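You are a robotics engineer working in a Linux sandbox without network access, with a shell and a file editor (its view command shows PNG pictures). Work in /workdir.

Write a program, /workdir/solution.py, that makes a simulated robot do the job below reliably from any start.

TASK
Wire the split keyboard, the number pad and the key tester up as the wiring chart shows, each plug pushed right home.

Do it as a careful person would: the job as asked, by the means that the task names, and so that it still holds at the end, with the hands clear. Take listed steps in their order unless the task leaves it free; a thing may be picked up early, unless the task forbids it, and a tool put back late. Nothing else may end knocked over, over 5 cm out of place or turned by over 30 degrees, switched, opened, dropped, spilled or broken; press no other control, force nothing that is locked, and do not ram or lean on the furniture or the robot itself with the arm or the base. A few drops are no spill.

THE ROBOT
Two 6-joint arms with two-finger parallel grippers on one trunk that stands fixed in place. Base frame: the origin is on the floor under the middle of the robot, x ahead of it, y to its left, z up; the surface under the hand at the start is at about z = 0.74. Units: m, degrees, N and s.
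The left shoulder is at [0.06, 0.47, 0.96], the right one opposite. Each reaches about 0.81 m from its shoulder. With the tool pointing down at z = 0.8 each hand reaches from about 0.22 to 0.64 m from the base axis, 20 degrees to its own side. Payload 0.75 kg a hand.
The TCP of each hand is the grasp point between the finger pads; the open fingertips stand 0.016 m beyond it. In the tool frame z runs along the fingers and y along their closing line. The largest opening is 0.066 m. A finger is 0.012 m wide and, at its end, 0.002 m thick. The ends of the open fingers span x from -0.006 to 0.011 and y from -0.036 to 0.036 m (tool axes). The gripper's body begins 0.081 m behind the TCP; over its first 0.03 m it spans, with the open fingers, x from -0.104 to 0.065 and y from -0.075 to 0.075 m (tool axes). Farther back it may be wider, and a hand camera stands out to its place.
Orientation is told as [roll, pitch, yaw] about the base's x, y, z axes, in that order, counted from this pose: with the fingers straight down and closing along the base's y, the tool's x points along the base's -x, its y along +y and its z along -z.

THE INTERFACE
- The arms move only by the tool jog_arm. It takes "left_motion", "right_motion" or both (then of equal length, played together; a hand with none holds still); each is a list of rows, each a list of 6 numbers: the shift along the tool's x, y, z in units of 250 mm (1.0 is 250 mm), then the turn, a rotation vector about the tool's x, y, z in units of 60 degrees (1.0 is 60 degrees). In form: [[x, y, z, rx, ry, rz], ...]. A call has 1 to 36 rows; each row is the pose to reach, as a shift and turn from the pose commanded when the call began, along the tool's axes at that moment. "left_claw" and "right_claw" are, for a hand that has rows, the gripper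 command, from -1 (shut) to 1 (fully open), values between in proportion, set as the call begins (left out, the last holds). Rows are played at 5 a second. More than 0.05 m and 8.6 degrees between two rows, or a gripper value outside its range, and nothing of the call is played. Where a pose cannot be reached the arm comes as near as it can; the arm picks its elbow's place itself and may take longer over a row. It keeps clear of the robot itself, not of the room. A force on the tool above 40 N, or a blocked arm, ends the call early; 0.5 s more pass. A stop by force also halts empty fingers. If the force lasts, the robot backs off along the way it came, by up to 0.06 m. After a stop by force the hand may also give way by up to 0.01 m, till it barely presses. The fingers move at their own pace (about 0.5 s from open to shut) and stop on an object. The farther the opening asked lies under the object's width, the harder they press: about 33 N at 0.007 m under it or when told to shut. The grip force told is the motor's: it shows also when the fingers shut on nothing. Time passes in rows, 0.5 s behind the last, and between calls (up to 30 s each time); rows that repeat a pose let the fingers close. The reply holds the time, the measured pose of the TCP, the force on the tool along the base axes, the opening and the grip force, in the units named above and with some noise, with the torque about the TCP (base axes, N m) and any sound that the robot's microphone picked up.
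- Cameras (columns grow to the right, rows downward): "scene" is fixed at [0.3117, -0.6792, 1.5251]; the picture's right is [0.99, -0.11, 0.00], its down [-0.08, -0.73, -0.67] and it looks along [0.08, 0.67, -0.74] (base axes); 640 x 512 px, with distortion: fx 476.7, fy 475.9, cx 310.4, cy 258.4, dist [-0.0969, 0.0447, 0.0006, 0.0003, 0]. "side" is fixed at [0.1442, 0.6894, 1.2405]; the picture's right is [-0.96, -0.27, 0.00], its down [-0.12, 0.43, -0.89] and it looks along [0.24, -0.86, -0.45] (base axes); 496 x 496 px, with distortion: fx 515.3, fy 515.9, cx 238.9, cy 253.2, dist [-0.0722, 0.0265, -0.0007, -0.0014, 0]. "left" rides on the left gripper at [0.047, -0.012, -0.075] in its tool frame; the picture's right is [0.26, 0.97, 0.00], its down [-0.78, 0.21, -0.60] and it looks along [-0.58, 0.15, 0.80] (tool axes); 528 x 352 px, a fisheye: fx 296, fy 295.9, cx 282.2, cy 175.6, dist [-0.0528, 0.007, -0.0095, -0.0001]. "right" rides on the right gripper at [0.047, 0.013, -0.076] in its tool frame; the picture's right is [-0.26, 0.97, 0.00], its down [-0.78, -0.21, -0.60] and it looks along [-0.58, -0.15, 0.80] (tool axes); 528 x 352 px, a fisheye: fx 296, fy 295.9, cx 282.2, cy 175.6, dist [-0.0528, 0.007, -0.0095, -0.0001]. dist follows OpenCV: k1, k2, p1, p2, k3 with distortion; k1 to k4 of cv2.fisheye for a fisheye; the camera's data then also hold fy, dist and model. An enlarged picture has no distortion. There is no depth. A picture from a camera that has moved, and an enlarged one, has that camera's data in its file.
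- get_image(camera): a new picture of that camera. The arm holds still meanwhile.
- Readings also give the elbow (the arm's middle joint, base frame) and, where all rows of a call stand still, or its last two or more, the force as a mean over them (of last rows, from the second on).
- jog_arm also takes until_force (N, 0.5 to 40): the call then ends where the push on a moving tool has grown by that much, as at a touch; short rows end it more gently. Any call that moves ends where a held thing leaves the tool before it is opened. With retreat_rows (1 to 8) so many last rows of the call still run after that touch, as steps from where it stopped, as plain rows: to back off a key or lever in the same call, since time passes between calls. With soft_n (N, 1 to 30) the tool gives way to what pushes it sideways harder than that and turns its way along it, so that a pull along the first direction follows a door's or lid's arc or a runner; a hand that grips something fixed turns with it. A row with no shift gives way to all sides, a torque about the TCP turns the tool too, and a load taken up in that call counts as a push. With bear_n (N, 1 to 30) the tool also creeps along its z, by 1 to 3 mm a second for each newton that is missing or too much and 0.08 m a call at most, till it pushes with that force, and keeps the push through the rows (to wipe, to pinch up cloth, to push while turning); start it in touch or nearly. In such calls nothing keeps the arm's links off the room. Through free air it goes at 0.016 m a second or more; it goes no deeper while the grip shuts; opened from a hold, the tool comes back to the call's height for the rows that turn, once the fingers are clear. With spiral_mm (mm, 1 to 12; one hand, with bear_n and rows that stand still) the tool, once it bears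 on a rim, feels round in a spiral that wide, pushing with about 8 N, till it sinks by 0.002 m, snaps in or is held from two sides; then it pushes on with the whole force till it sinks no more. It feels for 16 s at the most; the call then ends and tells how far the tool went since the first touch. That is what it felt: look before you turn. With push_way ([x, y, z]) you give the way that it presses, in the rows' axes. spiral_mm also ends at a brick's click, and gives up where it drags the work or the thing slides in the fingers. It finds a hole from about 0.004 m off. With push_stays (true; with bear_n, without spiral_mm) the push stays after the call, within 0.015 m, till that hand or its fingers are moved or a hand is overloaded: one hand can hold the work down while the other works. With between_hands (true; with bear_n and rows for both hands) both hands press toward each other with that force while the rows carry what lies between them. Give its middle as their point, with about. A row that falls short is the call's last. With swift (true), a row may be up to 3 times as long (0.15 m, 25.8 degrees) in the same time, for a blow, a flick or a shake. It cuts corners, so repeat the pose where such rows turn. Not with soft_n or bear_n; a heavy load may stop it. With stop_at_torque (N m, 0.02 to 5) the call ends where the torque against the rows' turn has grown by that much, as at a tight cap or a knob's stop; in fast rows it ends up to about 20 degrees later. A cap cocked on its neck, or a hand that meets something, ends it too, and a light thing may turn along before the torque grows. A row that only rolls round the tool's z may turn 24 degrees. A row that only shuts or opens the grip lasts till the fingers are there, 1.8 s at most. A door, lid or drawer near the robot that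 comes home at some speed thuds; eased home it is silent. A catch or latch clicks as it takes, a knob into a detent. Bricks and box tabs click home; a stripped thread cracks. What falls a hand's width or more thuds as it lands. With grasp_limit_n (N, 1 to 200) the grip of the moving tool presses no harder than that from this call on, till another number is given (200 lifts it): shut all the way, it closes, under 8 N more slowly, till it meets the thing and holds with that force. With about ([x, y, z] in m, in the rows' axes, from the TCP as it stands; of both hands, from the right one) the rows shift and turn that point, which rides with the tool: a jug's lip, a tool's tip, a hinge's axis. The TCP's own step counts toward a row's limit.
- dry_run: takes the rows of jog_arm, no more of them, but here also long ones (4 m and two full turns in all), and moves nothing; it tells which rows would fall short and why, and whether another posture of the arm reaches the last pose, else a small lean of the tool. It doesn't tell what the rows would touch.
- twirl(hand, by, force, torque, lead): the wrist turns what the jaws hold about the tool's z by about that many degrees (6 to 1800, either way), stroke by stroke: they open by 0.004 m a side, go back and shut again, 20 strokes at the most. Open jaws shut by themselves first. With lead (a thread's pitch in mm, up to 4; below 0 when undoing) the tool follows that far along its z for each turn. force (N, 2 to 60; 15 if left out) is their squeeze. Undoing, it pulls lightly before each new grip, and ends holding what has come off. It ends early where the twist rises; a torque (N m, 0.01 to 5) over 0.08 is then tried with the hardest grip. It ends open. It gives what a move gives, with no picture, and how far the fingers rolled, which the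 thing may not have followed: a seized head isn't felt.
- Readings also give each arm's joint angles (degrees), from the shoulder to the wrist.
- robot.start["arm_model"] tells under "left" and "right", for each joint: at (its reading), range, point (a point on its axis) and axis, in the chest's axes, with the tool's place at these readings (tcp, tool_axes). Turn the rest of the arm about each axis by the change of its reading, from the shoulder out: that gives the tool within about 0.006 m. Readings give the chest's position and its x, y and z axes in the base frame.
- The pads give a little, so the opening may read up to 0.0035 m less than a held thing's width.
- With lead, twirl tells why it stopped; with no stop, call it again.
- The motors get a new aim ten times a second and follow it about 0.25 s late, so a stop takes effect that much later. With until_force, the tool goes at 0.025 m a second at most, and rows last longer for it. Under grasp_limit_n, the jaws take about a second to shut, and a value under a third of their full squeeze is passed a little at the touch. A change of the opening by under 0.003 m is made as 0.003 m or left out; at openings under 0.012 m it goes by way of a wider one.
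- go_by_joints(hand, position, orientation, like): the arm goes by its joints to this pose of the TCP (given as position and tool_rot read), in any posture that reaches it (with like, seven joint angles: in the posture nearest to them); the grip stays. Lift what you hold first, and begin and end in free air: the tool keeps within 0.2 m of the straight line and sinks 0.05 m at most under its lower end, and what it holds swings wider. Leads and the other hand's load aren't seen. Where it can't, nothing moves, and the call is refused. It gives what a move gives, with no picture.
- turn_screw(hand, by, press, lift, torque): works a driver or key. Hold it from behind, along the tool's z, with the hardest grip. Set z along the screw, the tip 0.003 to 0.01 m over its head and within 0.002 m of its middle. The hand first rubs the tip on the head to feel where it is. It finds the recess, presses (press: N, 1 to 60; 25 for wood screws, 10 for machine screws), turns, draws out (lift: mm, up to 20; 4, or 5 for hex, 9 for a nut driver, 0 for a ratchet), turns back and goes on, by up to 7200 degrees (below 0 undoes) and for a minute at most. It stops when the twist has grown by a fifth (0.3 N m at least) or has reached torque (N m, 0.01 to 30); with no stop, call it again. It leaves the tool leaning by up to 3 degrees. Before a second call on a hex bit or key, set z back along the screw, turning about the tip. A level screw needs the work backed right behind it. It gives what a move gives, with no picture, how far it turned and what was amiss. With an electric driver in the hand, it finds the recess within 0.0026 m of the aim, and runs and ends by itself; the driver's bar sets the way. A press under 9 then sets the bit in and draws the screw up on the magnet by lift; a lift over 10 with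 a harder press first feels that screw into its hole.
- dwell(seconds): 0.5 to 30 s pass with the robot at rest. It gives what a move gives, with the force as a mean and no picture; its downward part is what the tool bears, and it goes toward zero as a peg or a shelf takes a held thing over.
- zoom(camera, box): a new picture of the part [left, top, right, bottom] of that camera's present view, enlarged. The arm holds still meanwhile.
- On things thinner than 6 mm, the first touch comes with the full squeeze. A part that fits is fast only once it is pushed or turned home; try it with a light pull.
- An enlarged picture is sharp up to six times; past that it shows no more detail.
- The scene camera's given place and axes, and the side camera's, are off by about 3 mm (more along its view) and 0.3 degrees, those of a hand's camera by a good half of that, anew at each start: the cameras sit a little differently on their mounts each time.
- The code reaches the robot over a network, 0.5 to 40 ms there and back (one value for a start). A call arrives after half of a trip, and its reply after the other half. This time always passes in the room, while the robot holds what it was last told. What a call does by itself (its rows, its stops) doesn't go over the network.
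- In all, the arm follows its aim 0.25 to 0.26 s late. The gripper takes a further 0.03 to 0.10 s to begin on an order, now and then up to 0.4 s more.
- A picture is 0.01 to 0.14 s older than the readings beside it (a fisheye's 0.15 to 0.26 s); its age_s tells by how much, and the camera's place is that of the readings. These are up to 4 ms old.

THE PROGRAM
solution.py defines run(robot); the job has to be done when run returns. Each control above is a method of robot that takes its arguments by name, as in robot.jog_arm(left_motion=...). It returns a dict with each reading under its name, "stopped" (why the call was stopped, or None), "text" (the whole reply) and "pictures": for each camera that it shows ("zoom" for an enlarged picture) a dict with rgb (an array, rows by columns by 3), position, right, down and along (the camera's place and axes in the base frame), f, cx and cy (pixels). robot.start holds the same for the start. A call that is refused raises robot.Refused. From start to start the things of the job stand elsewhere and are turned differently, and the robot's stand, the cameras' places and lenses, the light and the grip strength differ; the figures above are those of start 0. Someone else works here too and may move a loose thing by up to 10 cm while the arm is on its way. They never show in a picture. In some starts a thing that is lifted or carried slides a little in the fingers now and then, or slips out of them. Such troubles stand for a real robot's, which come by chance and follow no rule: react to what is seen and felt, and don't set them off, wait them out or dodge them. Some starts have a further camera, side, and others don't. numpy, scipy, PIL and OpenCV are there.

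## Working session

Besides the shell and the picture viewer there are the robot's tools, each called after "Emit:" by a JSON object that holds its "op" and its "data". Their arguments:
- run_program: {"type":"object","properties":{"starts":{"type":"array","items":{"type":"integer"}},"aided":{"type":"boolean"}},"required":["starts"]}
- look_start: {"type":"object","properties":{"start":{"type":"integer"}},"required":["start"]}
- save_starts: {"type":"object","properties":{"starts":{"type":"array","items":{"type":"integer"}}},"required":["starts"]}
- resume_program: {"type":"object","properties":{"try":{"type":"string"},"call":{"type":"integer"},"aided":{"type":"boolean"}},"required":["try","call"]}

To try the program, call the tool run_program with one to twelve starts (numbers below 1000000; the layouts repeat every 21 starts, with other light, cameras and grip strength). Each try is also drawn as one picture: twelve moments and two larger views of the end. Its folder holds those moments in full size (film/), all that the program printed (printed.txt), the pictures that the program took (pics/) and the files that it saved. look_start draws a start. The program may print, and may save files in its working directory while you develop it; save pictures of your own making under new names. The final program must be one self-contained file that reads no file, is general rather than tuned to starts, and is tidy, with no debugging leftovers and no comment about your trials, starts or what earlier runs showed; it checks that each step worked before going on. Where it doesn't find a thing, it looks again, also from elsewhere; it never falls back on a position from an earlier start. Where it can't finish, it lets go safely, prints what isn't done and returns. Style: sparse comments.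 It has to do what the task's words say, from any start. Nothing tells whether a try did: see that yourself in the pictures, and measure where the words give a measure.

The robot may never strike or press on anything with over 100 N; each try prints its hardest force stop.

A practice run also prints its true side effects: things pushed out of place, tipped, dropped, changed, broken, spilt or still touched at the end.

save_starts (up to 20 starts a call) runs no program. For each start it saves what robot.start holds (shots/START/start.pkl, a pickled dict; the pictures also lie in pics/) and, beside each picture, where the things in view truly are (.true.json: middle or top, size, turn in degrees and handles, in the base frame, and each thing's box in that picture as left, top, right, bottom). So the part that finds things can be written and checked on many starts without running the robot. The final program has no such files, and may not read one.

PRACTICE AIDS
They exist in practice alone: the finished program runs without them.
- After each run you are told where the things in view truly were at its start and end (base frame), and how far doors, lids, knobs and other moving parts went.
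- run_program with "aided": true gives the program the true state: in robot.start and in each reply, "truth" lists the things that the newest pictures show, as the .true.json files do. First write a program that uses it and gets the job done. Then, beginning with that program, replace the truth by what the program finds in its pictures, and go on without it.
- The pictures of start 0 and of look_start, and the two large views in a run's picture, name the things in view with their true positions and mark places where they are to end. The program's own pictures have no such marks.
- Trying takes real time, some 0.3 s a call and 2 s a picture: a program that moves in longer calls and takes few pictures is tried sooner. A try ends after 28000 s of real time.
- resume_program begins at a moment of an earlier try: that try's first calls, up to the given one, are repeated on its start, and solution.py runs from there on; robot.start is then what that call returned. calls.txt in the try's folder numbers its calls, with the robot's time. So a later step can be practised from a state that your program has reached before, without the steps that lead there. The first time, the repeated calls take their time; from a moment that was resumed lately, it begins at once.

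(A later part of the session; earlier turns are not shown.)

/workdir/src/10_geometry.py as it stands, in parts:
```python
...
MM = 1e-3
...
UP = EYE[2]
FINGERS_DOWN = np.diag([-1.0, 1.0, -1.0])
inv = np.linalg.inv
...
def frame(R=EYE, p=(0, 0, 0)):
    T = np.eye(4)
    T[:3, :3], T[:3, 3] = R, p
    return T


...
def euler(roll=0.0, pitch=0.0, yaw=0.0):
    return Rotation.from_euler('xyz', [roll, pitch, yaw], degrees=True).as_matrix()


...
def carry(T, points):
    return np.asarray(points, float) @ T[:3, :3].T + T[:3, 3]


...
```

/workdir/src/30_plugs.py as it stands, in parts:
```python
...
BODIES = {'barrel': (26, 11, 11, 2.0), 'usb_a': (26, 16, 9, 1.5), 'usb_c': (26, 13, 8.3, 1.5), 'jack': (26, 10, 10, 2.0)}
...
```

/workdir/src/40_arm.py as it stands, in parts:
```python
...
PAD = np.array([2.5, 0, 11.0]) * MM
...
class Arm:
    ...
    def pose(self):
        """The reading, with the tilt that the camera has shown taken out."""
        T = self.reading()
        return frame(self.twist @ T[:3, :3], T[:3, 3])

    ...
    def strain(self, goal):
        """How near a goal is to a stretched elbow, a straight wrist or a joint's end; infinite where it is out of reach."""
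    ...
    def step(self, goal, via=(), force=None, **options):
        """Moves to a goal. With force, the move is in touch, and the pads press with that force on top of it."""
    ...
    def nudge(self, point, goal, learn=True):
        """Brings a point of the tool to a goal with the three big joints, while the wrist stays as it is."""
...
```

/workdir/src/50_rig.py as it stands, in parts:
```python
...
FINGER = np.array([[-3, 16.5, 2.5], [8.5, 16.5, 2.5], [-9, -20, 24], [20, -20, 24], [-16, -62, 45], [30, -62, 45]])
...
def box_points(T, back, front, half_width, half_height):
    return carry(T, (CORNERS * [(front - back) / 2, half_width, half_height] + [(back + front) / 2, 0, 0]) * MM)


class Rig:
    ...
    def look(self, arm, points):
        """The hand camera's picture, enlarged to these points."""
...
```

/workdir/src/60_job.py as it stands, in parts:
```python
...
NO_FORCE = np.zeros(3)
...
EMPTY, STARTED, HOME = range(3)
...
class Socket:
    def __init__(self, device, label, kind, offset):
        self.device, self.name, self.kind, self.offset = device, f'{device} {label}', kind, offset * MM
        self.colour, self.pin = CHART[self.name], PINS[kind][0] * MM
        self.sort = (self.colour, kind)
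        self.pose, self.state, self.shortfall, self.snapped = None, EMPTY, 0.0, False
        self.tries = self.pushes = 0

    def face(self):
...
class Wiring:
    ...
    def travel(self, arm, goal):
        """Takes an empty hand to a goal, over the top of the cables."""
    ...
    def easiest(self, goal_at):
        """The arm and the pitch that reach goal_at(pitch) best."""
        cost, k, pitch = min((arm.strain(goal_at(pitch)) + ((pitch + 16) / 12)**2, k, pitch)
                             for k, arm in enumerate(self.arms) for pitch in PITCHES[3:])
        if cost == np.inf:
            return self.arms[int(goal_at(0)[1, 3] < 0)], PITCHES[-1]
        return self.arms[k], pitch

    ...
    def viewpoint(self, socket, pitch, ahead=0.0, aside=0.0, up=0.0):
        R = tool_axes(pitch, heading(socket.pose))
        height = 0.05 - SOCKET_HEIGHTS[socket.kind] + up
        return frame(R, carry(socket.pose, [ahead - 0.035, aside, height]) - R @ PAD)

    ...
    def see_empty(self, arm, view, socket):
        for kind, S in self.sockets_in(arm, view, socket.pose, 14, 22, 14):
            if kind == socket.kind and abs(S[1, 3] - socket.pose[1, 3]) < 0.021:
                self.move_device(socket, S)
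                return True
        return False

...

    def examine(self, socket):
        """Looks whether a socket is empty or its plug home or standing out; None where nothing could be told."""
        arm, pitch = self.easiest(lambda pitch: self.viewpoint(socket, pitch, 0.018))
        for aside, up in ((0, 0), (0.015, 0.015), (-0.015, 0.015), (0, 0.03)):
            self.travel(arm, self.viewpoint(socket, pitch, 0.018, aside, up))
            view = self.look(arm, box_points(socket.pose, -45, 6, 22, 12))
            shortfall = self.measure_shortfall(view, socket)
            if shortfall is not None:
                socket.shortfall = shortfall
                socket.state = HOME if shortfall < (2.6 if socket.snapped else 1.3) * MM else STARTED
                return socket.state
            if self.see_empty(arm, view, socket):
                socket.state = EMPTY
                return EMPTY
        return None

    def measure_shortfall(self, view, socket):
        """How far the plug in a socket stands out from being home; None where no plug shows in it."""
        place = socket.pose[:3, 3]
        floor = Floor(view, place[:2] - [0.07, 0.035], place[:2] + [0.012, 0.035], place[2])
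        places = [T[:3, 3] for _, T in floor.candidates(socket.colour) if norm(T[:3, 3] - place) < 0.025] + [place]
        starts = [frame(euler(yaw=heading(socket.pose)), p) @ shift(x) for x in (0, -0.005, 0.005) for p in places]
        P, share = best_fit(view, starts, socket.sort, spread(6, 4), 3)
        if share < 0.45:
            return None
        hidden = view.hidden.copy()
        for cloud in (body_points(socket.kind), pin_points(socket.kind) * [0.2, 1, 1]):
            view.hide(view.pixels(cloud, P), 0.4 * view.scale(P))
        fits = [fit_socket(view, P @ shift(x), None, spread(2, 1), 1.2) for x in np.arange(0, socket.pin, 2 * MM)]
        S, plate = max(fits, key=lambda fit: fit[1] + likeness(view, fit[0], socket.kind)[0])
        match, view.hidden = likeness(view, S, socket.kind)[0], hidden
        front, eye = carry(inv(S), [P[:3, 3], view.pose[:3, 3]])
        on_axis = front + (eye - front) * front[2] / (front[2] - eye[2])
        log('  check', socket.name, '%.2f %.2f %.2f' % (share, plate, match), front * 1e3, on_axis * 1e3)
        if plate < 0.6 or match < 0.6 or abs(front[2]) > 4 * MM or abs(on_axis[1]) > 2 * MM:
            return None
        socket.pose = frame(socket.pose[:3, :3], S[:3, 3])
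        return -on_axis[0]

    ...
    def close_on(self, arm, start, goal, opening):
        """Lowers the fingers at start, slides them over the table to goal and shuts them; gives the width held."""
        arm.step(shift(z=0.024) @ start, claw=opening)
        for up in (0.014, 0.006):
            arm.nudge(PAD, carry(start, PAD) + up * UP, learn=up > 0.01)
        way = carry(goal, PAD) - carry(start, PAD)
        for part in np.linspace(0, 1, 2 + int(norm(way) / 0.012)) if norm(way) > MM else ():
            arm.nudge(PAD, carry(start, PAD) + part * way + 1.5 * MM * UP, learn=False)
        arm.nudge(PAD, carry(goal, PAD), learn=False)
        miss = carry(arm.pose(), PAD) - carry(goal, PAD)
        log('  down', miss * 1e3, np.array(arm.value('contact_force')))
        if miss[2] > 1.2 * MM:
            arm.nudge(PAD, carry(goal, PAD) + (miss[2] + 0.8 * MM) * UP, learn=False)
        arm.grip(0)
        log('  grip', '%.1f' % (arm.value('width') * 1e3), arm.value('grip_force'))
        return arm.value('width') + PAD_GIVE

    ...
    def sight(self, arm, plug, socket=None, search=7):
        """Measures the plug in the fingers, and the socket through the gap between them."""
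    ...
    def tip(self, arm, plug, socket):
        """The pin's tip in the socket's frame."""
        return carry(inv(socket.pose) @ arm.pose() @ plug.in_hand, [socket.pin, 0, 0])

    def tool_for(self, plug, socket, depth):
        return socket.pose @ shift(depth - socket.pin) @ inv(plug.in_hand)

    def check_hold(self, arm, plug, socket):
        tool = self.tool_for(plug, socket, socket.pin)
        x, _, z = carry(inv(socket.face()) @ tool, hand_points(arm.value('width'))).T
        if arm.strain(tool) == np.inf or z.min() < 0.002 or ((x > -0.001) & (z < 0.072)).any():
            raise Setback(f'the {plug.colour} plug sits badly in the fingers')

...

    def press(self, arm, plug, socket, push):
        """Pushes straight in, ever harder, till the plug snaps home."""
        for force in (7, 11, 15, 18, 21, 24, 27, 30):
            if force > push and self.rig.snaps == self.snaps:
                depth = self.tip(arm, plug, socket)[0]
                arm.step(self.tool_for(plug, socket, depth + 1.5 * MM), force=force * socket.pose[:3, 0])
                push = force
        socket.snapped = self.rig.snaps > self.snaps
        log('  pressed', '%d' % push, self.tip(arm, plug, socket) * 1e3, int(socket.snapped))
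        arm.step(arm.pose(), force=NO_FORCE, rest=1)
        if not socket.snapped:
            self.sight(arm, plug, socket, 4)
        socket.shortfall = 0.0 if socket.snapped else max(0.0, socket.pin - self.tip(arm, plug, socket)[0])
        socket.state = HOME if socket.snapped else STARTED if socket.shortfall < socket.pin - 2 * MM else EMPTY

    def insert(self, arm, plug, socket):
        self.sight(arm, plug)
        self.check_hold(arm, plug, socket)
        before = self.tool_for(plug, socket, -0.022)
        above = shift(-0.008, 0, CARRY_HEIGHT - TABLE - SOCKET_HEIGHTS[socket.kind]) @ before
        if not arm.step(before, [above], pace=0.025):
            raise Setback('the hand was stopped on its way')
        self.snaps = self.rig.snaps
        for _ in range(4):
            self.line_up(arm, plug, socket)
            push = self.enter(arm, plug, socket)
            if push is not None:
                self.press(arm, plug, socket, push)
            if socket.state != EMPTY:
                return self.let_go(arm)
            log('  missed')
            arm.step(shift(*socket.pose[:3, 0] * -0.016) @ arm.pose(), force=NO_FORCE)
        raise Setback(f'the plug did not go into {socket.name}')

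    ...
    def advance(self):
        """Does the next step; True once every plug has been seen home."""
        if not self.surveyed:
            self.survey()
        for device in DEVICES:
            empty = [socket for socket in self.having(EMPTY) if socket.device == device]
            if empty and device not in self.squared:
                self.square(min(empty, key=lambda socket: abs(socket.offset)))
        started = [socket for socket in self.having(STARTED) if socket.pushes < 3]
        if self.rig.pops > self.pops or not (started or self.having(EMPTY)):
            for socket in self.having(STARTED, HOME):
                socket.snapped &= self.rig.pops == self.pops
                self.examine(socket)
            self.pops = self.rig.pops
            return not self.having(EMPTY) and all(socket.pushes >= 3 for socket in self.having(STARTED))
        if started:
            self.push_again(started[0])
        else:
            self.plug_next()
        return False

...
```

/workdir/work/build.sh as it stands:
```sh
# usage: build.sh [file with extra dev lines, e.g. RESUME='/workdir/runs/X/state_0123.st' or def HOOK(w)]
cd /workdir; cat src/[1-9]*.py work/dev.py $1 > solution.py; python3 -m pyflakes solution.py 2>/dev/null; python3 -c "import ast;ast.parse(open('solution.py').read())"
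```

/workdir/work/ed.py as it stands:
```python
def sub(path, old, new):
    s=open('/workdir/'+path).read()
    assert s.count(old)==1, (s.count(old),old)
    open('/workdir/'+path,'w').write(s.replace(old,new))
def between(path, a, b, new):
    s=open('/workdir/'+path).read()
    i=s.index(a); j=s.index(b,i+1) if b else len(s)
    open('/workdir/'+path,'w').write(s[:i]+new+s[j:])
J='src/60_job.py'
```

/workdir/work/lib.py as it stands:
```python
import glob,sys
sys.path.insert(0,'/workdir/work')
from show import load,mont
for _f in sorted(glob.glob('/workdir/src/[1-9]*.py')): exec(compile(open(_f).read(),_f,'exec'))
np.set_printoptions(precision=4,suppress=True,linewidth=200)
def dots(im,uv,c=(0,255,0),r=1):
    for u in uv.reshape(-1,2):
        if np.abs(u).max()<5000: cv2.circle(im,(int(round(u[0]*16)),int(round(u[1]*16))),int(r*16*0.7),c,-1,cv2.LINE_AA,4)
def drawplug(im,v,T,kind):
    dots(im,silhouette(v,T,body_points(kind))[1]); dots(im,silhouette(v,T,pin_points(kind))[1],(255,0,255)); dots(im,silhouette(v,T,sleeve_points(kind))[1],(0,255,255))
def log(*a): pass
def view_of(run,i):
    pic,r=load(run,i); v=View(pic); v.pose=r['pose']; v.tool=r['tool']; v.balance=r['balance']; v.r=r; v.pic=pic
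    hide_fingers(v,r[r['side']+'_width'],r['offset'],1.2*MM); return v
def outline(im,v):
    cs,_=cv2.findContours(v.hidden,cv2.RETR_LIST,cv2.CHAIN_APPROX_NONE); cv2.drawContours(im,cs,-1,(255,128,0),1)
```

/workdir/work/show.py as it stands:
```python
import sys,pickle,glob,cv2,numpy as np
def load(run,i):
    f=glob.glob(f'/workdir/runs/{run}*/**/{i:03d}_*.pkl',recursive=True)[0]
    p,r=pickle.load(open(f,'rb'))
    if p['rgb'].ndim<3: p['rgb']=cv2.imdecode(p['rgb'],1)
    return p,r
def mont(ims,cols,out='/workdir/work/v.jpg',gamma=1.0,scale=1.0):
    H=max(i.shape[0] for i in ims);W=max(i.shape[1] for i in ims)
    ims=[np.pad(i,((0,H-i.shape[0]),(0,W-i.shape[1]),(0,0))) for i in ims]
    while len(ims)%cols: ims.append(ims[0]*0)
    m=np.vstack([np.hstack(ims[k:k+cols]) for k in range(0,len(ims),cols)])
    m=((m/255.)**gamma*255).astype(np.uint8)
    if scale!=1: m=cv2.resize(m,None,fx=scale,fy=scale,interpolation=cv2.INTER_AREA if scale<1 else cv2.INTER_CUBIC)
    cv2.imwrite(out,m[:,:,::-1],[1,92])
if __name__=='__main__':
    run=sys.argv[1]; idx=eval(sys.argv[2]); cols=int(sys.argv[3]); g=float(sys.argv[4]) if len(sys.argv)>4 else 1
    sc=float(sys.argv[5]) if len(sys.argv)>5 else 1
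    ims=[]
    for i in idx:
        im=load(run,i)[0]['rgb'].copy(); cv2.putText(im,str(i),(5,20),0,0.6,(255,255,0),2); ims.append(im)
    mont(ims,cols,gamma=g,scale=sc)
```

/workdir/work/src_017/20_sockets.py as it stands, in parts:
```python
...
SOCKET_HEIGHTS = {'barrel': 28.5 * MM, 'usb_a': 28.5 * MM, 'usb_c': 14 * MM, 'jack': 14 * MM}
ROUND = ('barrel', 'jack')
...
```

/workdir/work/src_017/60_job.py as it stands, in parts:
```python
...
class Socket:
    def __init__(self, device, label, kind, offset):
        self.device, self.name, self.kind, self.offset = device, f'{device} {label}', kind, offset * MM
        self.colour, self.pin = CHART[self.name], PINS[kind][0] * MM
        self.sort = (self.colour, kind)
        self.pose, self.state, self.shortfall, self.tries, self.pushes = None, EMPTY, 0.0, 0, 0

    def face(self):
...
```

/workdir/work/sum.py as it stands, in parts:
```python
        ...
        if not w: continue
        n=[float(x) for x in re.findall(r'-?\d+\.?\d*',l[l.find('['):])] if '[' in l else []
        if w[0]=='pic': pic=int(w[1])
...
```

```bash
cd /workdir && awk '/^pic 102 /,/^pic 112 /' runs/018_start1/log.txt | grep -vE "cand|glide" | cut -c1-130; grep -B1 "check key tester USB 1" runs/018_start1/log.txt | cut -c1-120; python3 work/show.py 018_start1 "[103,104,108,109,110,111,140,141]" 4 0.8 0.6
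```

```text
pic 102 call 384 t 456
  plug red barrel [452.7 233.3 744.6] [0.1 3.5 29.4] 1.80 0.97
pic 103 call 386 t 458
  plug red barrel [452.9 229.6 744.1] [0.2 10.2 25.4] 1.67 0.84
  strands 1257 12.0 10 [0.2 10.2 25.4]
  down [2.8 -1. 5. ] [-2.5 1.5 7.8]
  grip 9.8 29.2
pic 104 call 394 t 468
  hand [-9.9 -0.9 24.2] [-0.7 12.3 0.2] 0.91
pic 105 call 396 t 470
  hand [-10. -0.9 24.1] [-0.6 11.9 0.3] 0.91
  sock [0.7 -0.6 -0.3] 0.88 1.00 [95.2 44.8] TIP [-21.8 1.3 0.6] [0. -0.4 0.4]
pic 106 call 398 t 472
  hand [-10. -0.8 24.1] [-0.8 12. 0.3] 0.89
  sock [0.1 0.8 0.1] 0.87 1.00 [93.4 56.9] TIP [-12.8 -0.9 -0.1] [-0.2 0.3 0.2]
pic 107 call 401 t 475
  hand [-10. -0.9 24.2] [-0.8 11.9 0.2] 0.90
  sock [0.3 0.7 0. ] 0.86 1.00 [92.3 49.9] TIP [-6.6 -1.6 -0.2] [0. -0.3 -0.1]
pic 108 call 404 t 477
  hand [-10. -0.9 24.1] [-0.8 12.1 0.2] 0.91
  sock [0. 0.4 0.1] 0.84 0.88 [89.7 31.1] TIP [0. 0. -0.6] [0.5 -0.5 0.2]
  enter 0 [0. 0.] [0. 0. -0.6] [-2.4 -0.1 0.6]
pic 109 call 406 t 479
  hand [-10. -0.9 24.2] [-0.8 12.1 0.1] 0.91
  sock [-0.4 -0.3 0.2] 0.89 1.00 [91.1 27.3] TIP [1.3 0.5 -0.9] [0.2 -0.1 0. ]
  enter 3 [0. 0.3] [1.3 0.5 -0.9] [-4.7 0.6 -0.7]
   [414 jog_arm t=489.2] stops so far: 1, the hardest at 40 N stopped in row 3 (left hand): the force on the tool passed its limit
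  pressed 30 [19.9 5. 1.5] 0
pic 110 call 416 t 490
  hand [-0.9 -0.4 23.9] [2.2 19.2 0.6] 0.79
pic 111 call 421 t 496
  check key tester POWER 0.97 0.77 0.77 [-5.4 -0.2 -0.8] [-6.1 -0.3 -0. ]
ROUND 6 call 421
JOB again key tester POWER 6.107457661612646
pic 112 call 424 t 499
pic 35 call 171 t 206
  check key tester USB 1 0.94 1.00 0.90 [0.5 0.2 -0.7] [-0.1 0.1 0. ]
--
pic 141 call 535 t 624
  check key tester USB 1 0.90 0.98 0.76 [-2.9 -0.3 -0.5] [-3.4 -0.4 0. ]
--
pic 151 call 577 t 675
  check key tester USB 1 0.81 0.98 0.93 [-0.2 -0.2 -0.2] [-0.3 -0.2 0. ]
--
pic 154 call 586 t 684
  check key tester USB 1 0.92 1.00 0.92 [-0.2 -0.2 -0.1] [-0.3 -0.2 0. ]
```

View /workdir/work/v.jpg

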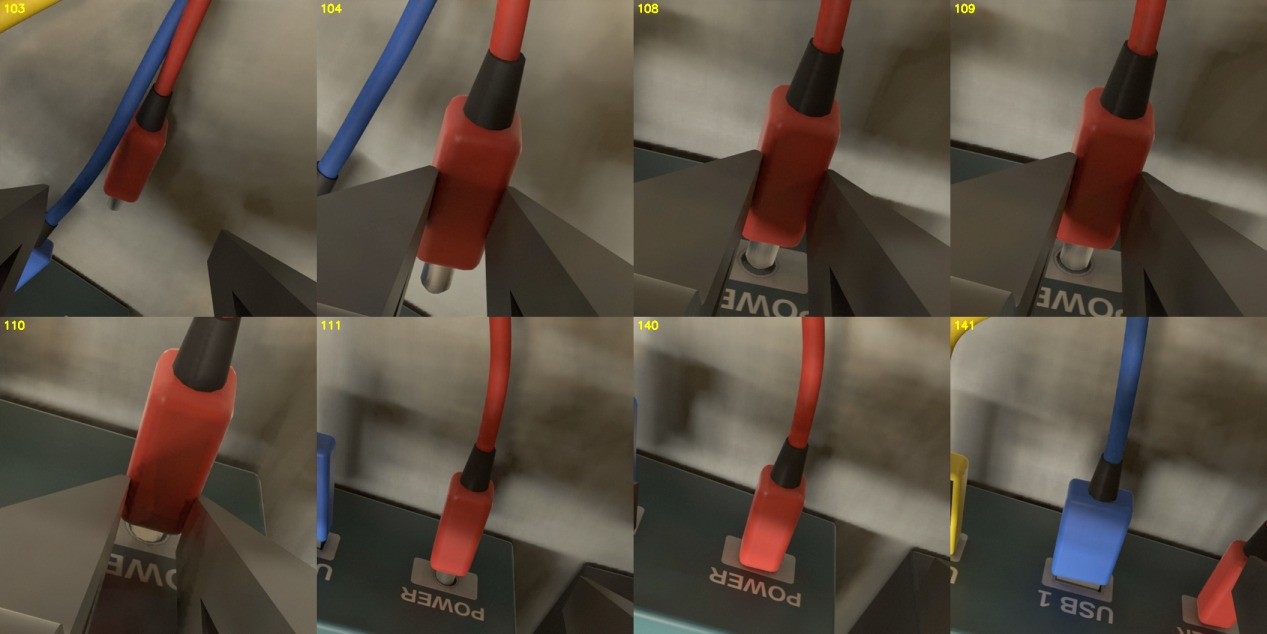

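```bash
cd /workdir/work && cat > t_depth.py <<'E'
from lib import *
import re,os
def nums(l): return [float(x) for x in re.findall(r'-?\d+\.?\d*',l[l.find('['):])]
res=[]
for d in sorted(glob.glob('/workdir/runs/'+sys.argv[1]+'_*')):
    run=os.path.basename(d); first=None
    for l in open(d+'/log.txt'):
        w=l.split()
        if not w: continue
        if w[0]=='plug': kind=w[2]
        if w[0]=='grip': first=None
        if w[0]=='down': dz=nums(l)[2]
        if w[0]=='hand' and first is None: first=nums(l)
        if w[0]=='pressed' and first:
            H=frame(FINGERS_DOWN@euler(*first[3:6]),np.array(first[:3])*MM)
            tips=carry(inv(H),np.c_[FINGER[:2,0],[0,0],FINGER[:2,1]]*MM)/MM
            res.append((BODIES[kind][2]/2-tips[:,2].min(),kind,dz,w[1],int(nums(l)[3]),run[1:]))
res.sort()
print(' '.join('%.1f:%s:dz%.0f:P%s%s'%(r[0],r[1][-1],r[2],r[3],'' if r[4] else '!') for r in res[:36])); print(len(res),np.percentile([r[0] for r in res],[25,50,75,100]))
E
python3 t_depth.py '01[5678]'
```

```text
-0.2:k:dz3:P18 1.2:k:dz6:P18 1.6:c:dz4:P21 1.9:l:dz5:P30! 2.3:k:dz4:P15 2.7:c:dz3:P18 3.3:k:dz2:P18 3.3:k:dz3:P18 4.3:c:dz2:P11 4.3:c:dz2:P7! 5.0:k:dz2:P18 5.1:k:dz4:P18 5.3:c:dz3:P15 5.4:c:dz3:P18 5.4:l:dz1:P30! 5.5:c:dz2:P18 5.5:l:dz-0:P15 5.6:k:dz1:P15 5.8:k:dz2:P18 5.9:k:dz3:P18 5.9:a:dz2:P15 6.2:c:dz1:P15 6.2:k:dz2:P18 6.4:k:dz5:P15 6.5:a:dz1:P30! 6.8:c:dz1:P18 6.9:c:dz1:P15 6.9:a:dz0:P18 7.1:k:dz2:P18 7.1:c:dz1:P15 7.1:c:dz1:P15 7.2:c:dz0:P18 7.3:c:dz1:P18 7.4:c:dz0:P18 7.4:c:dz1:P15 7.5:c:dz1:P11!
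125 [ 7.211   8.2406  9.6236 15.1327]
```

```bash
cd /workdir/work && cat > t_short.py <<'E'
import re,glob,sys,numpy as np,collections
D=collections.defaultdict(list)
for d in sorted(glob.glob('/workdir/runs/'+sys.argv[1]+'_*')):
    for l in open(d+'/log.txt'):
        if l.startswith('  check'):
            h=l[:l.find('[')].split(); n=[float(x) for x in re.findall(r'-?\d+\.?\d*',l[l.find('['):])]
            name=' '.join(h[1:-3]); k='barrel' if h[-4] in('OUT','POWER') else 'jack' if h[-4]=='LINK' else 'c' if h[-4]=='USB' else 'a'
            if float(h[-2])>=.6 and float(h[-1])>=.6: D[k].append((-n[3],-n[0],n[2]))
for k,v in D.items():
    v=np.array(v); print(k,len(v),'on_axis',np.percentile(v[:,0],[0,10,50,90]).round(2),np.sort(v[:,0])[-8:],'direct',np.percentile(v[:,1],[0,10,50,90]).round(2),'z',np.percentile(v[:,2],[0,10,50,90,100]).round(1))
E
python3 t_short.py '01[5678]'; python3 - <<'E'
from ed import *
sub(J,'''            arm.nudge(PAD, carry(goal, PAD) + (miss[2] + 0.8 * MM) * UP, learn=False)
''','''            arm.step(arm.pose(), force=NO_FORCE, rest=1)
''')
between(J,'    def press(','    def insert(','''    def press(self, arm, plug, socket, push):
        """Pushes straight in, ever harder, till the plug snaps, and then once more."""
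        for force in [force for force in (7, 11, 15, 18, 21, 24, 27, 30) if force > push]:
            depth, snapped = self.tip(arm, plug, socket)[0], self.rig.snaps > self.snaps
            if depth > socket.pin + 3 * MM:
                break
            push = push + 1.5 if snapped else force
            arm.step(self.tool_for(plug, socket, depth + (0.7 if snapped else 1.5) * MM), force=push * socket.pose[:3, 0])
            if snapped:
                break
        snapped = self.rig.snaps > self.snaps
        log('  pressed', '%d' % push, self.tip(arm, plug, socket) * 1e3, int(snapped))
        arm.step(arm.pose(), force=NO_FORCE, rest=1)
        if not snapped:
            self.sight(arm, plug, socket, 4)
        socket.shortfall = 0.0 if snapped else max(0.0, socket.pin - self.tip(arm, plug, socket)[0])
        socket.state = HOME if snapped else STARTED if socket.shortfall < socket.pin - 2 * MM else EMPTY

''')
between(J,'    def examine(','    def measure_shortfall(','''    def examine(self, socket):
        """Looks whether a socket is empty or its plug home or standing out; None where nothing could be told."""
        arm, pitch = self.easiest(lambda pitch: self.viewpoint(socket, pitch, 0.018))
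        allowed, shortfalls = (1.15 if socket.kind in ROUND else 0.85) * MM, []
        for aside, up in ((0, 0), (0.015, 0.015), (-0.015, 0.015), (0, 0.03)):
            self.travel(arm, self.viewpoint(socket, pitch, 0.018, aside, up))
            view = self.look(arm, box_points(socket.pose, -45, 6, 22, 12))
            shortfall = self.measure_shortfall(view, socket)
            if shortfall is not None:
                shortfalls.append(shortfall)
                if len(shortfalls) == 2 or not allowed - 0.2 * MM < shortfall < 2.5 * MM:
                    break
            elif not shortfalls and self.see_empty(arm, view, socket):
                socket.state = EMPTY
                return EMPTY
        if not shortfalls:
            return None
        socket.shortfall = np.mean(shortfalls)
        socket.state = HOME if socket.shortfall < allowed else STARTED
        return socket.state

''')
sub(J,'''                socket.snapped &= self.rig.pops == self.pops
''','')
sub(J,'''        self.pose, self.state, self.shortfall, self.snapped = None, EMPTY, 0.0, False
        self.tries = self.pushes = 0
''','''        self.pose, self.state, self.shortfall, self.tries, self.pushes = None, EMPTY, 0.0, 0, 0
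''')
sub(J,'''        if arm.strain(tool) == np.inf or z.min() < 0.002 or ((x > -0.001) & (z < 0.072)).any():
''','''        overlap = SOCKET_HEIGHTS[plug.kind] + BODIES[plug.kind][2] / 2 * MM - z.min()
        if (arm.strain(tool) == np.inf or z.min() < 0.002 or ((x > -0.001) & (z < 0.072)).any()
                or overlap < (2.5 - 0.5 * socket.tries) * MM):
''')
E
sh build.sh
```

```text
barrel 56 on_axis [-0.4   0.3   0.5   1.15] [1.1 1.1 1.2 1.2 1.3 1.8 6.1 6.9] direct [-1.5 -1.3 -1.  -0.2] z [-2.  -1.8 -1.6 -1.2 -0.8]
a 51 on_axis [-0.1 -0.1  0.1  0.6] [0.3 0.5 0.6 0.7 0.7 0.7 0.8 3.4] direct [-0.9 -0.8 -0.6  0. ] z [-0.9 -0.9 -0.7 -0.5 -0.1]
c 52 on_axis [-0.2 -0.1 -0.1  0.1] [0.1 0.1 0.1 0.1 0.1 0.2 0.2 0.4] direct [-1.2 -1.1 -0.7 -0.4] z [-1.4 -1.  -0.7 -0.5 -0.2]
jack 53 on_axis [0.   0.1  0.2  0.58] [0.5 0.5 0.6 0.6 0.7 0.7 1.1 1.1] direct [-1.6 -1.5 -1.1 -0.6] z [-2.2 -2.1 -1.7 -1.3 -0.9]
```

Emit:
{"op": "run_program", "data": {"starts": [10,11,12,13,14,16], "aided": true}}

```text
start 10: the program ran to its end; ended at 1311 s after 1028 calls; force stops 3, the hardest at 52 N; side effects: none; picture: runs/019_start10/film.png
truly, at the start (base frame, m): red cable middle [0.271, 0.157, 0.743]; red plug middle [0.367, 0.2, 0.745], turned -93.0 degrees; red plug middle [0.363, 0.099, 0.746], turned -96.0 degrees; yellow cable middle [0.339, 0.062, 0.744]; yellow plug middle [0.429, 0.106, 0.744], turned -87.0 degrees; yellow plug middle [0.433, 0.006, 0.744], turned -87.0 degrees; blue cable middle [0.275, -0.131, 0.742]; blue plug middle [0.387, -0.043, 0.744], turned -93.0 degrees; blue plug middle [0.374, -0.232, 0.744], turned -93.0 degrees; green cable middle [0.321, -0.312, 0.743]; green plug middle [0.419, -0.264, 0.745], turned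 -91.0 degrees; green plug middle [0.417, -0.364, 0.745], turned -91.0 degrees; power pack middle [0.522, 0.248, 0.773], turned -88.0 degrees; key tester middle [0.529, 0.123, 0.767], turned -98.0 degrees; main keyboard half middle [0.537, -0.148, 0.761], turned -81.0 degrees; number pad middle [0.548, -0.014, 0.761], turned -90.0 degrees
truly, at the end (base frame, m): red cable middle [0.392, 0.206, 0.754]; red plug middle [0.486, 0.25, 0.768], turned -88.0 degrees; red plug middle [0.486, 0.164, 0.768], turned -90.0 degrees; yellow cable middle [0.394, 0.047, 0.753]; yellow plug middle [0.486, 0.08, 0.768], turned -90.0 degrees; yellow plug middle [0.484, -0.014, 0.755], turned -92.0 degrees; blue cable middle [0.39, 0.029, 0.753]; blue plug middle [0.486, 0.122, 0.768], turned -90.0 degrees; blue plug middle [0.484, -0.104, 0.755], turned -103.0 degrees; green cable middle [0.392, -0.224, 0.748]; green plug middle [0.488, -0.183, 0.755], turned -90.0 degrees; green plug middle [0.488, -0.266, 0.755], turned -90.0 degrees; second keyboard half middle [0.549, -0.306, 0.761], turned -90.0 degrees; power pack middle [0.549, 0.251, 0.773], turned -90.0 degrees; main keyboard half middle [0.549, -0.143, 0.761], turned -90.0 degrees; key tester middle [0.549, 0.122, 0.767], turned -90.0 degrees

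start 11: the program ran to its end; ended at 635 s after 542 calls; force stops 0; side effects: none; picture: runs/019_start11/film.png
truly, at the start (base frame, m): red cable middle [0.311, 0.266, 0.743]; red plug middle [0.409, 0.309, 0.745], turned -94.0 degrees; red plug middle [0.401, 0.209, 0.745], turned -94.0 degrees; yellow cable middle [0.31, 0.151, 0.744]; yellow plug middle [0.415, 0.169, 0.744], turned -112.0 degrees; yellow plug middle [0.381, 0.07, 0.744], turned -108.0 degrees; blue cable middle [0.265, 0.011, 0.742]; blue plug middle [0.363, 0.12, 0.744], turned -83.0 degrees; blue plug middle [0.377, -0.072, 0.744], turned -85.0 degrees; green cable middle [0.332, -0.282, 0.743]; green plug middle [0.427, -0.229, 0.745], turned -88.0 degrees; green plug middle [0.43, -0.329, 0.745], turned -88.0 degrees; power pack middle [0.533, 0.305, 0.773], turned -85.0 degrees; key tester middle [0.539, 0.187, 0.767], turned -87.0 degrees; number pad middle [0.547, 0.056, 0.761], turned -88.0 degrees; main keyboard half middle [0.548, -0.103, 0.761], turned -90.0 degrees
truly, at the end (base frame, m): red cable middle [0.392, 0.268, 0.754]; red plug middle [0.485, 0.305, 0.767], turned -91.0 degrees; red plug middle [0.486, 0.229, 0.768], turned -90.0 degrees; yellow cable middle [0.392, 0.102, 0.751]; yellow plug middle [0.486, 0.145, 0.768], turned -90.0 degrees; yellow plug middle [0.485, 0.057, 0.755], turned -90.0 degrees; blue cable middle [0.39, 0.061, 0.75]; blue plug middle [0.486, 0.187, 0.768], turned -90.0 degrees; blue plug middle [0.484, -0.069, 0.755], turned -90.0 degrees; green cable middle [0.392, -0.191, 0.747]; green plug middle [0.488, -0.144, 0.755], turned -90.0 degrees; green plug middle [0.488, -0.238, 0.755], turned -91.0 degrees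; power pack middle [0.549, 0.304, 0.773], turned -91.0 degrees; second keyboard half middle [0.549, -0.279, 0.761], turned -90.0 degrees; key tester middle [0.549, 0.187, 0.767], turned -90.0 degrees; main keyboard half middle [0.549, -0.104, 0.761], turned -90.0 degrees

start 12: the program ran to its end; ended at 657 s after 552 calls; force stops 0; side effects: none; picture: runs/019_start12/film.png
truly, at the start (base frame, m): red cable middle [0.325, 0.189, 0.744]; red plug middle [0.425, 0.225, 0.745], turned -97.0 degrees; red plug middle [0.412, 0.126, 0.745], turned -98.0 degrees; yellow cable middle [0.345, 0.147, 0.743]; yellow plug middle [0.445, 0.186, 0.744], turned -97.0 degrees; yellow plug middle [0.43, 0.087, 0.744], turned -97.0 degrees; blue cable middle [0.255, -0.1, 0.742]; blue plug middle [0.314, 0.029, 0.744], turned -66.0 degrees; blue plug middle [0.389, -0.144, 0.744], turned -66.0 degrees; green cable middle [0.281, -0.338, 0.743]; green plug middle [0.332, -0.242, 0.745], turned -56.0 degrees; green plug middle [0.388, -0.325, 0.745], turned -56.0 degrees; main keyboard half middle [0.531, -0.093, 0.761], turned -86.0 degrees; number pad middle [0.528, 0.049, 0.761], turned -92.0 degrees; power pack middle [0.535, 0.302, 0.773], turned -93.0 degrees; key tester middle [0.535, 0.182, 0.767], turned -92.0 degrees
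truly, at the end (base frame, m): red cable middle [0.392, 0.261, 0.754]; red plug middle [0.486, 0.302, 0.768], turned -89.0 degrees; red plug middle [0.486, 0.224, 0.768], turned -88.0 degrees; yellow cable middle [0.392, 0.098, 0.751]; yellow plug middle [0.486, 0.141, 0.768], turned -90.0 degrees; yellow plug middle [0.485, 0.051, 0.755], turned -90.0 degrees; blue cable middle [0.386, 0.065, 0.751]; blue plug middle [0.486, 0.183, 0.768], turned -90.0 degrees; blue plug middle [0.485, -0.056, 0.755], turned -90.0 degrees; green cable middle [0.392, -0.176, 0.747]; green plug middle [0.488, -0.131, 0.755], turned -90.0 degrees; green plug middle [0.488, -0.222, 0.755], turned -90.0 degrees; power pack middle [0.549, 0.302, 0.773], turned -90.0 degrees; second keyboard half middle [0.549, -0.262, 0.761], turned -90.0 degrees; key tester middle [0.549, 0.183, 0.767], turned -90.0 degrees; main keyboard half middle [0.549, -0.091, 0.761], turned -90.0 degrees

start 13: the program ran to its end; ended at 650 s after 546 calls; force stops 0; side effects: none; picture: runs/019_start13/film.png
truly, at the start (base frame, m): red cable middle [0.313, 0.247, 0.742]; red plug middle [0.41, 0.29, 0.745], turned -94.0 degrees; red plug middle [0.403, 0.19, 0.745], turned -94.0 degrees; yellow cable middle [0.37, 0.181, 0.744]; yellow plug middle [0.474, 0.205, 0.744], turned -105.0 degrees; yellow plug middle [0.446, 0.109, 0.744], turned -105.0 degrees; blue cable middle [0.347, -0.065, 0.743]; blue plug middle [0.413, 0.066, 0.744], turned -66.0 degrees; blue plug middle [0.474, -0.112, 0.744], turned -67.0 degrees; green cable middle [0.323, -0.149, 0.743]; green plug middle [0.432, -0.176, 0.745], turned -128.0 degrees; green plug middle [0.366, -0.242, 0.745],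 turned -126.0 degrees; key tester middle [0.581, 0.217, 0.767], turned -95.0 degrees; power pack middle [0.576, 0.338, 0.773], turned -84.0 degrees; main keyboard half middle [0.582, -0.048, 0.761], turned -86.0 degrees; second keyboard half middle [0.586, -0.207, 0.761], turned -93.0 degrees
truly, at the end (base frame, m): red cable middle [0.447, 0.276, 0.755]; red plug middle [0.536, 0.336, 0.768], turned -90.0 degrees; red plug middle [0.536, 0.257, 0.768], turned -89.0 degrees; yellow cable middle [0.454, 0.162, 0.754]; yellow plug middle [0.536, 0.174, 0.768], turned -90.0 degrees; yellow plug middle [0.535, 0.087, 0.755], turned -90.0 degrees; blue cable middle [0.442, 0.077, 0.754]; blue plug middle [0.536, 0.216, 0.768], turned -90.0 degrees; blue plug middle [0.534, -0.015, 0.754], turned -88.0 degrees; green cable middle [0.454, -0.093, 0.749]; green plug middle [0.538, -0.089, 0.755], turned -90.0 degrees; green plug middle [0.538, -0.167, 0.755], turned -91.0 degrees; power pack middle [0.599, 0.336, 0.773], turned -90.0 degrees; key tester middle [0.599, 0.216, 0.767], turned -90.0 degrees; second keyboard half middle [0.599, -0.208, 0.761], turned -90.0 degrees

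start 14: the program ran to its end; ended at 2127 s after 1888 calls; force stops 5, the hardest at 42 N; side effects: none; picture: runs/019_start14/film.png
truly, at the start (base frame, m): red cable middle [0.344, 0.296, 0.743]; red plug middle [0.429, 0.361, 0.745], turned -81.0 degrees; red plug middle [0.445, 0.262, 0.745], turned -81.0 degrees; yellow cable middle [0.387, 0.164, 0.743]; yellow plug middle [0.483, 0.21, 0.744], turned -92.0 degrees; yellow plug middle [0.478, 0.11, 0.744], turned -92.0 degrees; blue cable middle [0.36, 0.075, 0.743]; blue plug middle [0.477, 0.158, 0.744], turned -96.0 degrees; blue plug middle [0.454, -0.03, 0.744], turned -96.0 degrees; green cable middle [0.353, -0.184, 0.743]; green plug middle [0.41, -0.091, 0.745], turned -59.0 degrees; green plug middle [0.461, -0.176, 0.745], turned -59.0 degrees; power pack middle [0.591, 0.355, 0.773], turned -83.0 degrees; main keyboard half middle [0.571, -0.045, 0.761], turned -86.0 degrees; key tester middle [0.589, 0.232, 0.767], turned -85.0 degrees; number pad middle [0.573, 0.096, 0.761], turned -89.0 degrees
truly, at the end (base frame, m): red cable middle [0.344, 0.296, 0.743]; red plug middle [0.429, 0.361, 0.745], turned -81.0 degrees; red plug middle [0.445, 0.262, 0.745], turned -81.0 degrees; yellow cable middle [0.387, 0.164, 0.743]; yellow plug middle [0.483, 0.21, 0.744], turned -92.0 degrees; yellow plug middle [0.478, 0.11, 0.744], turned -92.0 degrees; blue cable middle [0.36, 0.075, 0.743]; blue plug middle [0.477, 0.158, 0.744], turned -96.0 degrees; blue plug middle [0.454, -0.03, 0.744], turned -96.0 degrees; green cable middle [0.353, -0.184, 0.743]; green plug middle [0.41, -0.091, 0.745], turned -59.0 degrees; green plug middle [0.461, -0.176, 0.745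], turned -59.0 degrees; power pack middle [0.591, 0.355, 0.773], turned -83.0 degrees; key tester middle [0.594, 0.235, 0.767], turned -90.0 degrees; second keyboard half middle [0.593, -0.208, 0.761], turned -85.0 degrees; number pad middle [0.573, 0.096, 0.761], turned -89.0 degrees
Not done: the red plug is not home in power pack OUT.
Not done: the red plug is not home in key tester POWER.
Not done: the blue plug is not home in key tester USB 1.
Not done: the yellow plug is not home in key tester USB 2.
Not done: the yellow plug is not home in number pad USB.
Not done: the blue plug is not home in main half USB.
Not done: the green plug is not home in main half LINK.
Not done: the green plug is not home in second half LINK.

start 16: the program ran to its end; ended at 692 s after 575 calls; force stops 0; side effects: none; picture: runs/019_start16/film.png
truly, at the start (base frame, m): red cable middle [0.332, 0.163, 0.743]; red plug middle [0.44, 0.165, 0.745], turned -118.0 degrees; red plug middle [0.383, 0.062, 0.745], turned -126.0 degrees; yellow cable middle [0.311, 0.066, 0.744]; yellow plug middle [0.399, 0.136, 0.744], turned -79.0 degrees; yellow plug middle [0.407, 0.021, 0.744], turned -84.0 degrees; blue cable middle [0.319, -0.109, 0.743]; blue plug middle [0.44, -0.036, 0.744], turned -101.0 degrees; blue plug middle [0.404, -0.221, 0.744], turned -101.0 degrees; green cable middle [0.341, -0.224, 0.743]; green plug middle [0.443, -0.186, 0.745], turned -97.0 degrees; green plug middle [0.431, -0.285, 0.745], turned -97.0 degrees; main keyboard half middle [0.543, -0.147, 0.761], turned -85.0 degrees; number pad middle [0.548, -0.014, 0.761], turned -90.0 degrees; second keyboard half middle [0.537, -0.309, 0.761], turned -95.0 degrees; key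 tester middle [0.542, 0.126, 0.767], turned -84.0 degrees
truly, at the end (base frame, m): red cable middle [0.396, 0.197, 0.753]; red plug middle [0.486, 0.254, 0.768], turned -91.0 degrees; red plug middle [0.486, 0.171, 0.768], turned -87.0 degrees; yellow cable middle [0.415, 0.077, 0.755]; yellow plug middle [0.486, 0.088, 0.768], turned -90.0 degrees; yellow plug middle [0.485, -0.014, 0.755], turned -90.0 degrees; blue cable middle [0.387, 0.011, 0.751]; blue plug middle [0.486, 0.13, 0.768], turned -90.0 degrees; blue plug middle [0.485, -0.11, 0.755], turned -90.0 degrees; green cable middle [0.392, -0.226, 0.747]; green plug middle [0.489, -0.184, 0.755], turned -90.0 degrees; green plug middle [0.489, -0.27, 0.755], turned -90.0 degrees; second keyboard half middle [0.549, -0.31, 0.761], turned -90.0 degrees; power pack middle [0.548, 0.253, 0.773], turned -91.0 degrees; main keyboard half middle [0.549, -0.144, 0.761], turned -90.0 degrees; key tester middle [0.549, 0.13, 0.767], turned -90.0 degrees
```

```bash
cd /workdir && python3 work/sum.py 019
```

```text
== 019_start10
24 power pack OUT (380,190|-8) 2.72 left -16 0.0 g10.1 e2 P19 c0.5
38 key tester POWER (340,54|-61) 2.65 left -16 0.0 g10.1 e2 P19 c0.1
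52 key tester USB 2 (450,94|-1) 2.53 left -16 0.0 g15.1 e2 P16 c-0.1
65 number pad USB (443,-3|0) 2.73 right -20 0.0 !!the yellow plug does not show from near by
72 number pad USB (444,-10|0) 2.70 right -20 0.0 <STOP@72 46N> !!the hand was stopped on its way
75 number pad USB (442,-9|0) 2.66 right -20 0.0 g12.3 e3 P16 c-0.2
90 key tester USB 1 (386,-38|0) 2.27 left -20 0.1 down[-16.2, 27.3, 3.0] g0.0 !!the blue plug was not gripped cleanly
103 main half USB (371,-228|-1) 2.63 right -16 0.0 g12.0 e3 P16 c-0.2
122 key tester USB 1 (379,-52|-19) 2.17 left -20 0.0 <STOP@125 52N> down[-27.4, 28.0, -0.7] g0.0 !!the blue plug was not gripped cleanly
128 key tester USB 1 (395,-50|-16) 2.48 left -16 0.4 DRAG(b) g2.8 lay(397,27|0)
133 key tester USB 1 (397,19|1) 2.56 left -12 0.0 down[-20.3, -23.9, -1.1] g0.0 !!the blue plug was not gripped cleanly
139 key tester USB 1 (399,6|-1) 2.57 left -16 0.0 down[-8.8, -4.9, -5.3] g3.1 !!the blue plug was not gripped cleanly
145 key tester USB 1 (410,16|-1) 2.26 left -20 0.0 DRAG(b) g3.1 lay(372,-40|0)
150 key tester USB 1 (359,-21|0) 2.28 left -20 0.0 land-6/1 roll-65/7 down[4.8, -11.9, 7.7] g0.0 !!the blue plug was not gripped cleanly
156 main half LINK (416,-260|2) 2.55 right -12 0.1 g9.0 e2 P28 c0.2
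168 second half LINK (418,-362|-35) 2.64 right -16 0.0 g9.0 e2 P22 c0.0
180 key tester USB 1 (358,-41|-9) 2.52 left -12 0.0 <pop@181> roll-53/6 down[-1.2, 0.2, -4.3] g0.0 !!the blue plug was not gripped cleanly c0.2 c-0.1 c0.3 c-0.1 c0.2 c0.1
191 key tester USB 2 (494,62|-4) 2.54 left 0 inf DRAG(y) g2.5 lay(447,103|0) <STOP@193 46N>
195 key tester USB 2 (445,104|18) 2.56 left -20 0.0 g15.1 e3 P16 c0.2
208 key tester USB 1 (381,-34|-4) 2.52 left -16 0.0 DRAG(b) g2.2 lay(397,14|0)
211 key tester USB 1 (397,14|1) 2.50 left -16 0.0 land+12/0 roll-49/3 g15.7 MISS e17 P30(miss [14.6, 1.3, 7.2]) !!the blue plug does not sit in the fingers lay(447,125|0)
243 key tester USB 1 (441,112|19) 2.50 left -20 0.0 roll-30/0 g0.0 !!the blue plug was not gripped cleanly
249 key tester USB 1 (438,107|19) 2.53 left -12 0.0 roll-29/0 g0.0 !!the blue plug was not gripped cleanly
253 key tester USB 1 (429,109|19) 2.58 left -16 0.0 DRAG(b) g2.8 lay(372,124|0)
256 key tester USB 1 (346,144|41) 2.60 left -16 0.0 land-6/0 g15.4 e3 P25 c-0.2 c0.4 c0.2 c-0.3 c0.2 c0.4 c0.2 c0.1
== 019_start11
24 power pack OUT (419,314|0) 2.65 left -8 0.3 g9.9 e3 P19 c0.7
41 key tester POWER (406,214|-13) 2.71 left -12 0.1 g9.9 e5 P22 c0.3
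59 key tester USB 2 (420,173|-18) 2.65 left -12 0.1 g15.0 e3 P16 c-0.1
74 number pad USB (392,63|-18) 2.71 left -16 0.0 g11.8 e4 P16 c-0.1
90 key tester USB 1 (363,133|11) 2.55 left -16 0.0 land+6/0 g15.0 e3 P16 c0.1
104 main half USB (391,-83|-22) 2.52 right -16 0.0 g12.2 e4 P16 c-0.1
118 main half LINK (430,-241|-1) 2.73 right -16 0.0 g9.0 e4 P19 c0.2
132 second half LINK (432,-342|-35) 2.57 right -16 0.0 g9.0 e1 P16 c0.4 c0.8 c0.3 c0.0 c-0.1 c-0.1 c-0.2 c0.2 c0.3
== 019_start12
24 power pack OUT (439,218|-9) 2.69 left -16 0.0 g10.0 e3 P19 c0.2
39 key tester POWER (421,118|-37) 2.71 left -16 0.0 g10.0 e2 P18 c0.4
53 key tester USB 2 (453,177|-9) 2.67 left -16 0.0 g15.1 <STOP@56  the held thing left t> !!the yellow plug slipped out
60 number pad USB (449,79|-8) 2.62 left -16 0.0 g11.9 e3 P16 c-0.2
75 key tester USB 2 (451,182|13) 2.56 left -20 0.0 g15.1 e2 P16 c-0.2
88 key tester USB 1 (325,34|20) 2.68 left -16 0.0 g14.9 e2 P16 c-0.1
102 main half USB (396,-152|-64) 2.31 right -16 0.0 g11.9 e4 P16 c-0.1
116 main half LINK (341,-244|31) 2.58 right -4 0.8 g8.9 e3 P19 c0.1
128 second half LINK (399,-334|-50) 2.63 right -16 0.0 g8.9 e2 P19 c0.0 c0.2 c0.4 c-0.1 c-0.2 c-0.2 c-0.1 c0.1 c0.1
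== 019_start13
23 power pack OUT (418,282|-4) 2.70 left -12 0.3 g10.1 e4 P19 c0.1
40 key tester POWER (406,172|-42) 2.66 left -12 0.1 g10.1 e2 P16 c0.2
54 key tester USB 2 (499,191|-36) 2.60 left -16 0.0 g15.0 e3 P16 c-0.1
68 number pad USB (450,96|-32) 2.66 left -16 0.0 g12.0 e3 P16 c-0.1
82 key tester USB 1 (419,64|21) 2.68 left -16 0.0 g15.0 e3 P16 c-0.0
96 main half USB (478,-114|-38) 2.36 right -36 0.0 g12.0 e9 P13 c-0.0
116 main half LINK (492,-39|-23) 2.26 right -20 0.6 land+12/31 down[-0.3, 2.9, 8.2] g9.0 e2 P22 c0.1
128 second half LINK (363,-188|-75) 2.47 right -16 0.0 g9.2 e2 P16 c0.2 c0.1 c0.2 c-0.1 c-0.1 c-0.1 c0.5 c0.1 c0.3
== 019_start14
 !!power pack OUT is not as it was <STOP@31 40N> !!the hand was stopped on its way !!power pack OUT is not as it was <STOP@53 42N> !!the hand was stopped on its way !!power pack OUT is not as it was !!power pack OUT is not as it was !!power pack OUT is not as it was !!power pack OUT is not as it was <STOP@129 42N> !!the hand was
== 019_start16
23 key tester USB 2 (405,140|11) 2.62 left -16 0.0 g15.1 e3 P16 c0.0
38 number pad USB (417,22|3) 2.73 right -20 0.0 g11.9 e3 P19 c-0.2
53 power pack OUT (445,161|-26) 2.69 left -16 0.0 g9.9 e2 P16 c0.4
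66 key tester POWER (387,59|-52) 2.63 left -16 0.0 g9.9 e3 P16 <pop@77> c0.4 c-1.2 c0.5 c-0.1
84 key tester USB 2 (485,85|-28) 2.66 left -24 0.0 g14.8 e5 P12 c0.2
100 key tester USB 1 (449,-35|-9) 2.68 left -28 0.7 g15.1 e3 P16 c0.2
112 main half USB (405,-225|-58) 2.47 right -16 0.0 g11.9 e3 P16 c-0.1
125 main half LINK (448,-191|-8) 2.62 right -16 0.0 g9.0 e1 P19 c0.1
135 second half LINK (438,-293|-9) 2.57 right -12 0.1 g9.0 e1 P19 c0.1 c0.4 c0.5 c0.1 c0.2 c-0.1 c-0.2 c0.0 c0.1
```

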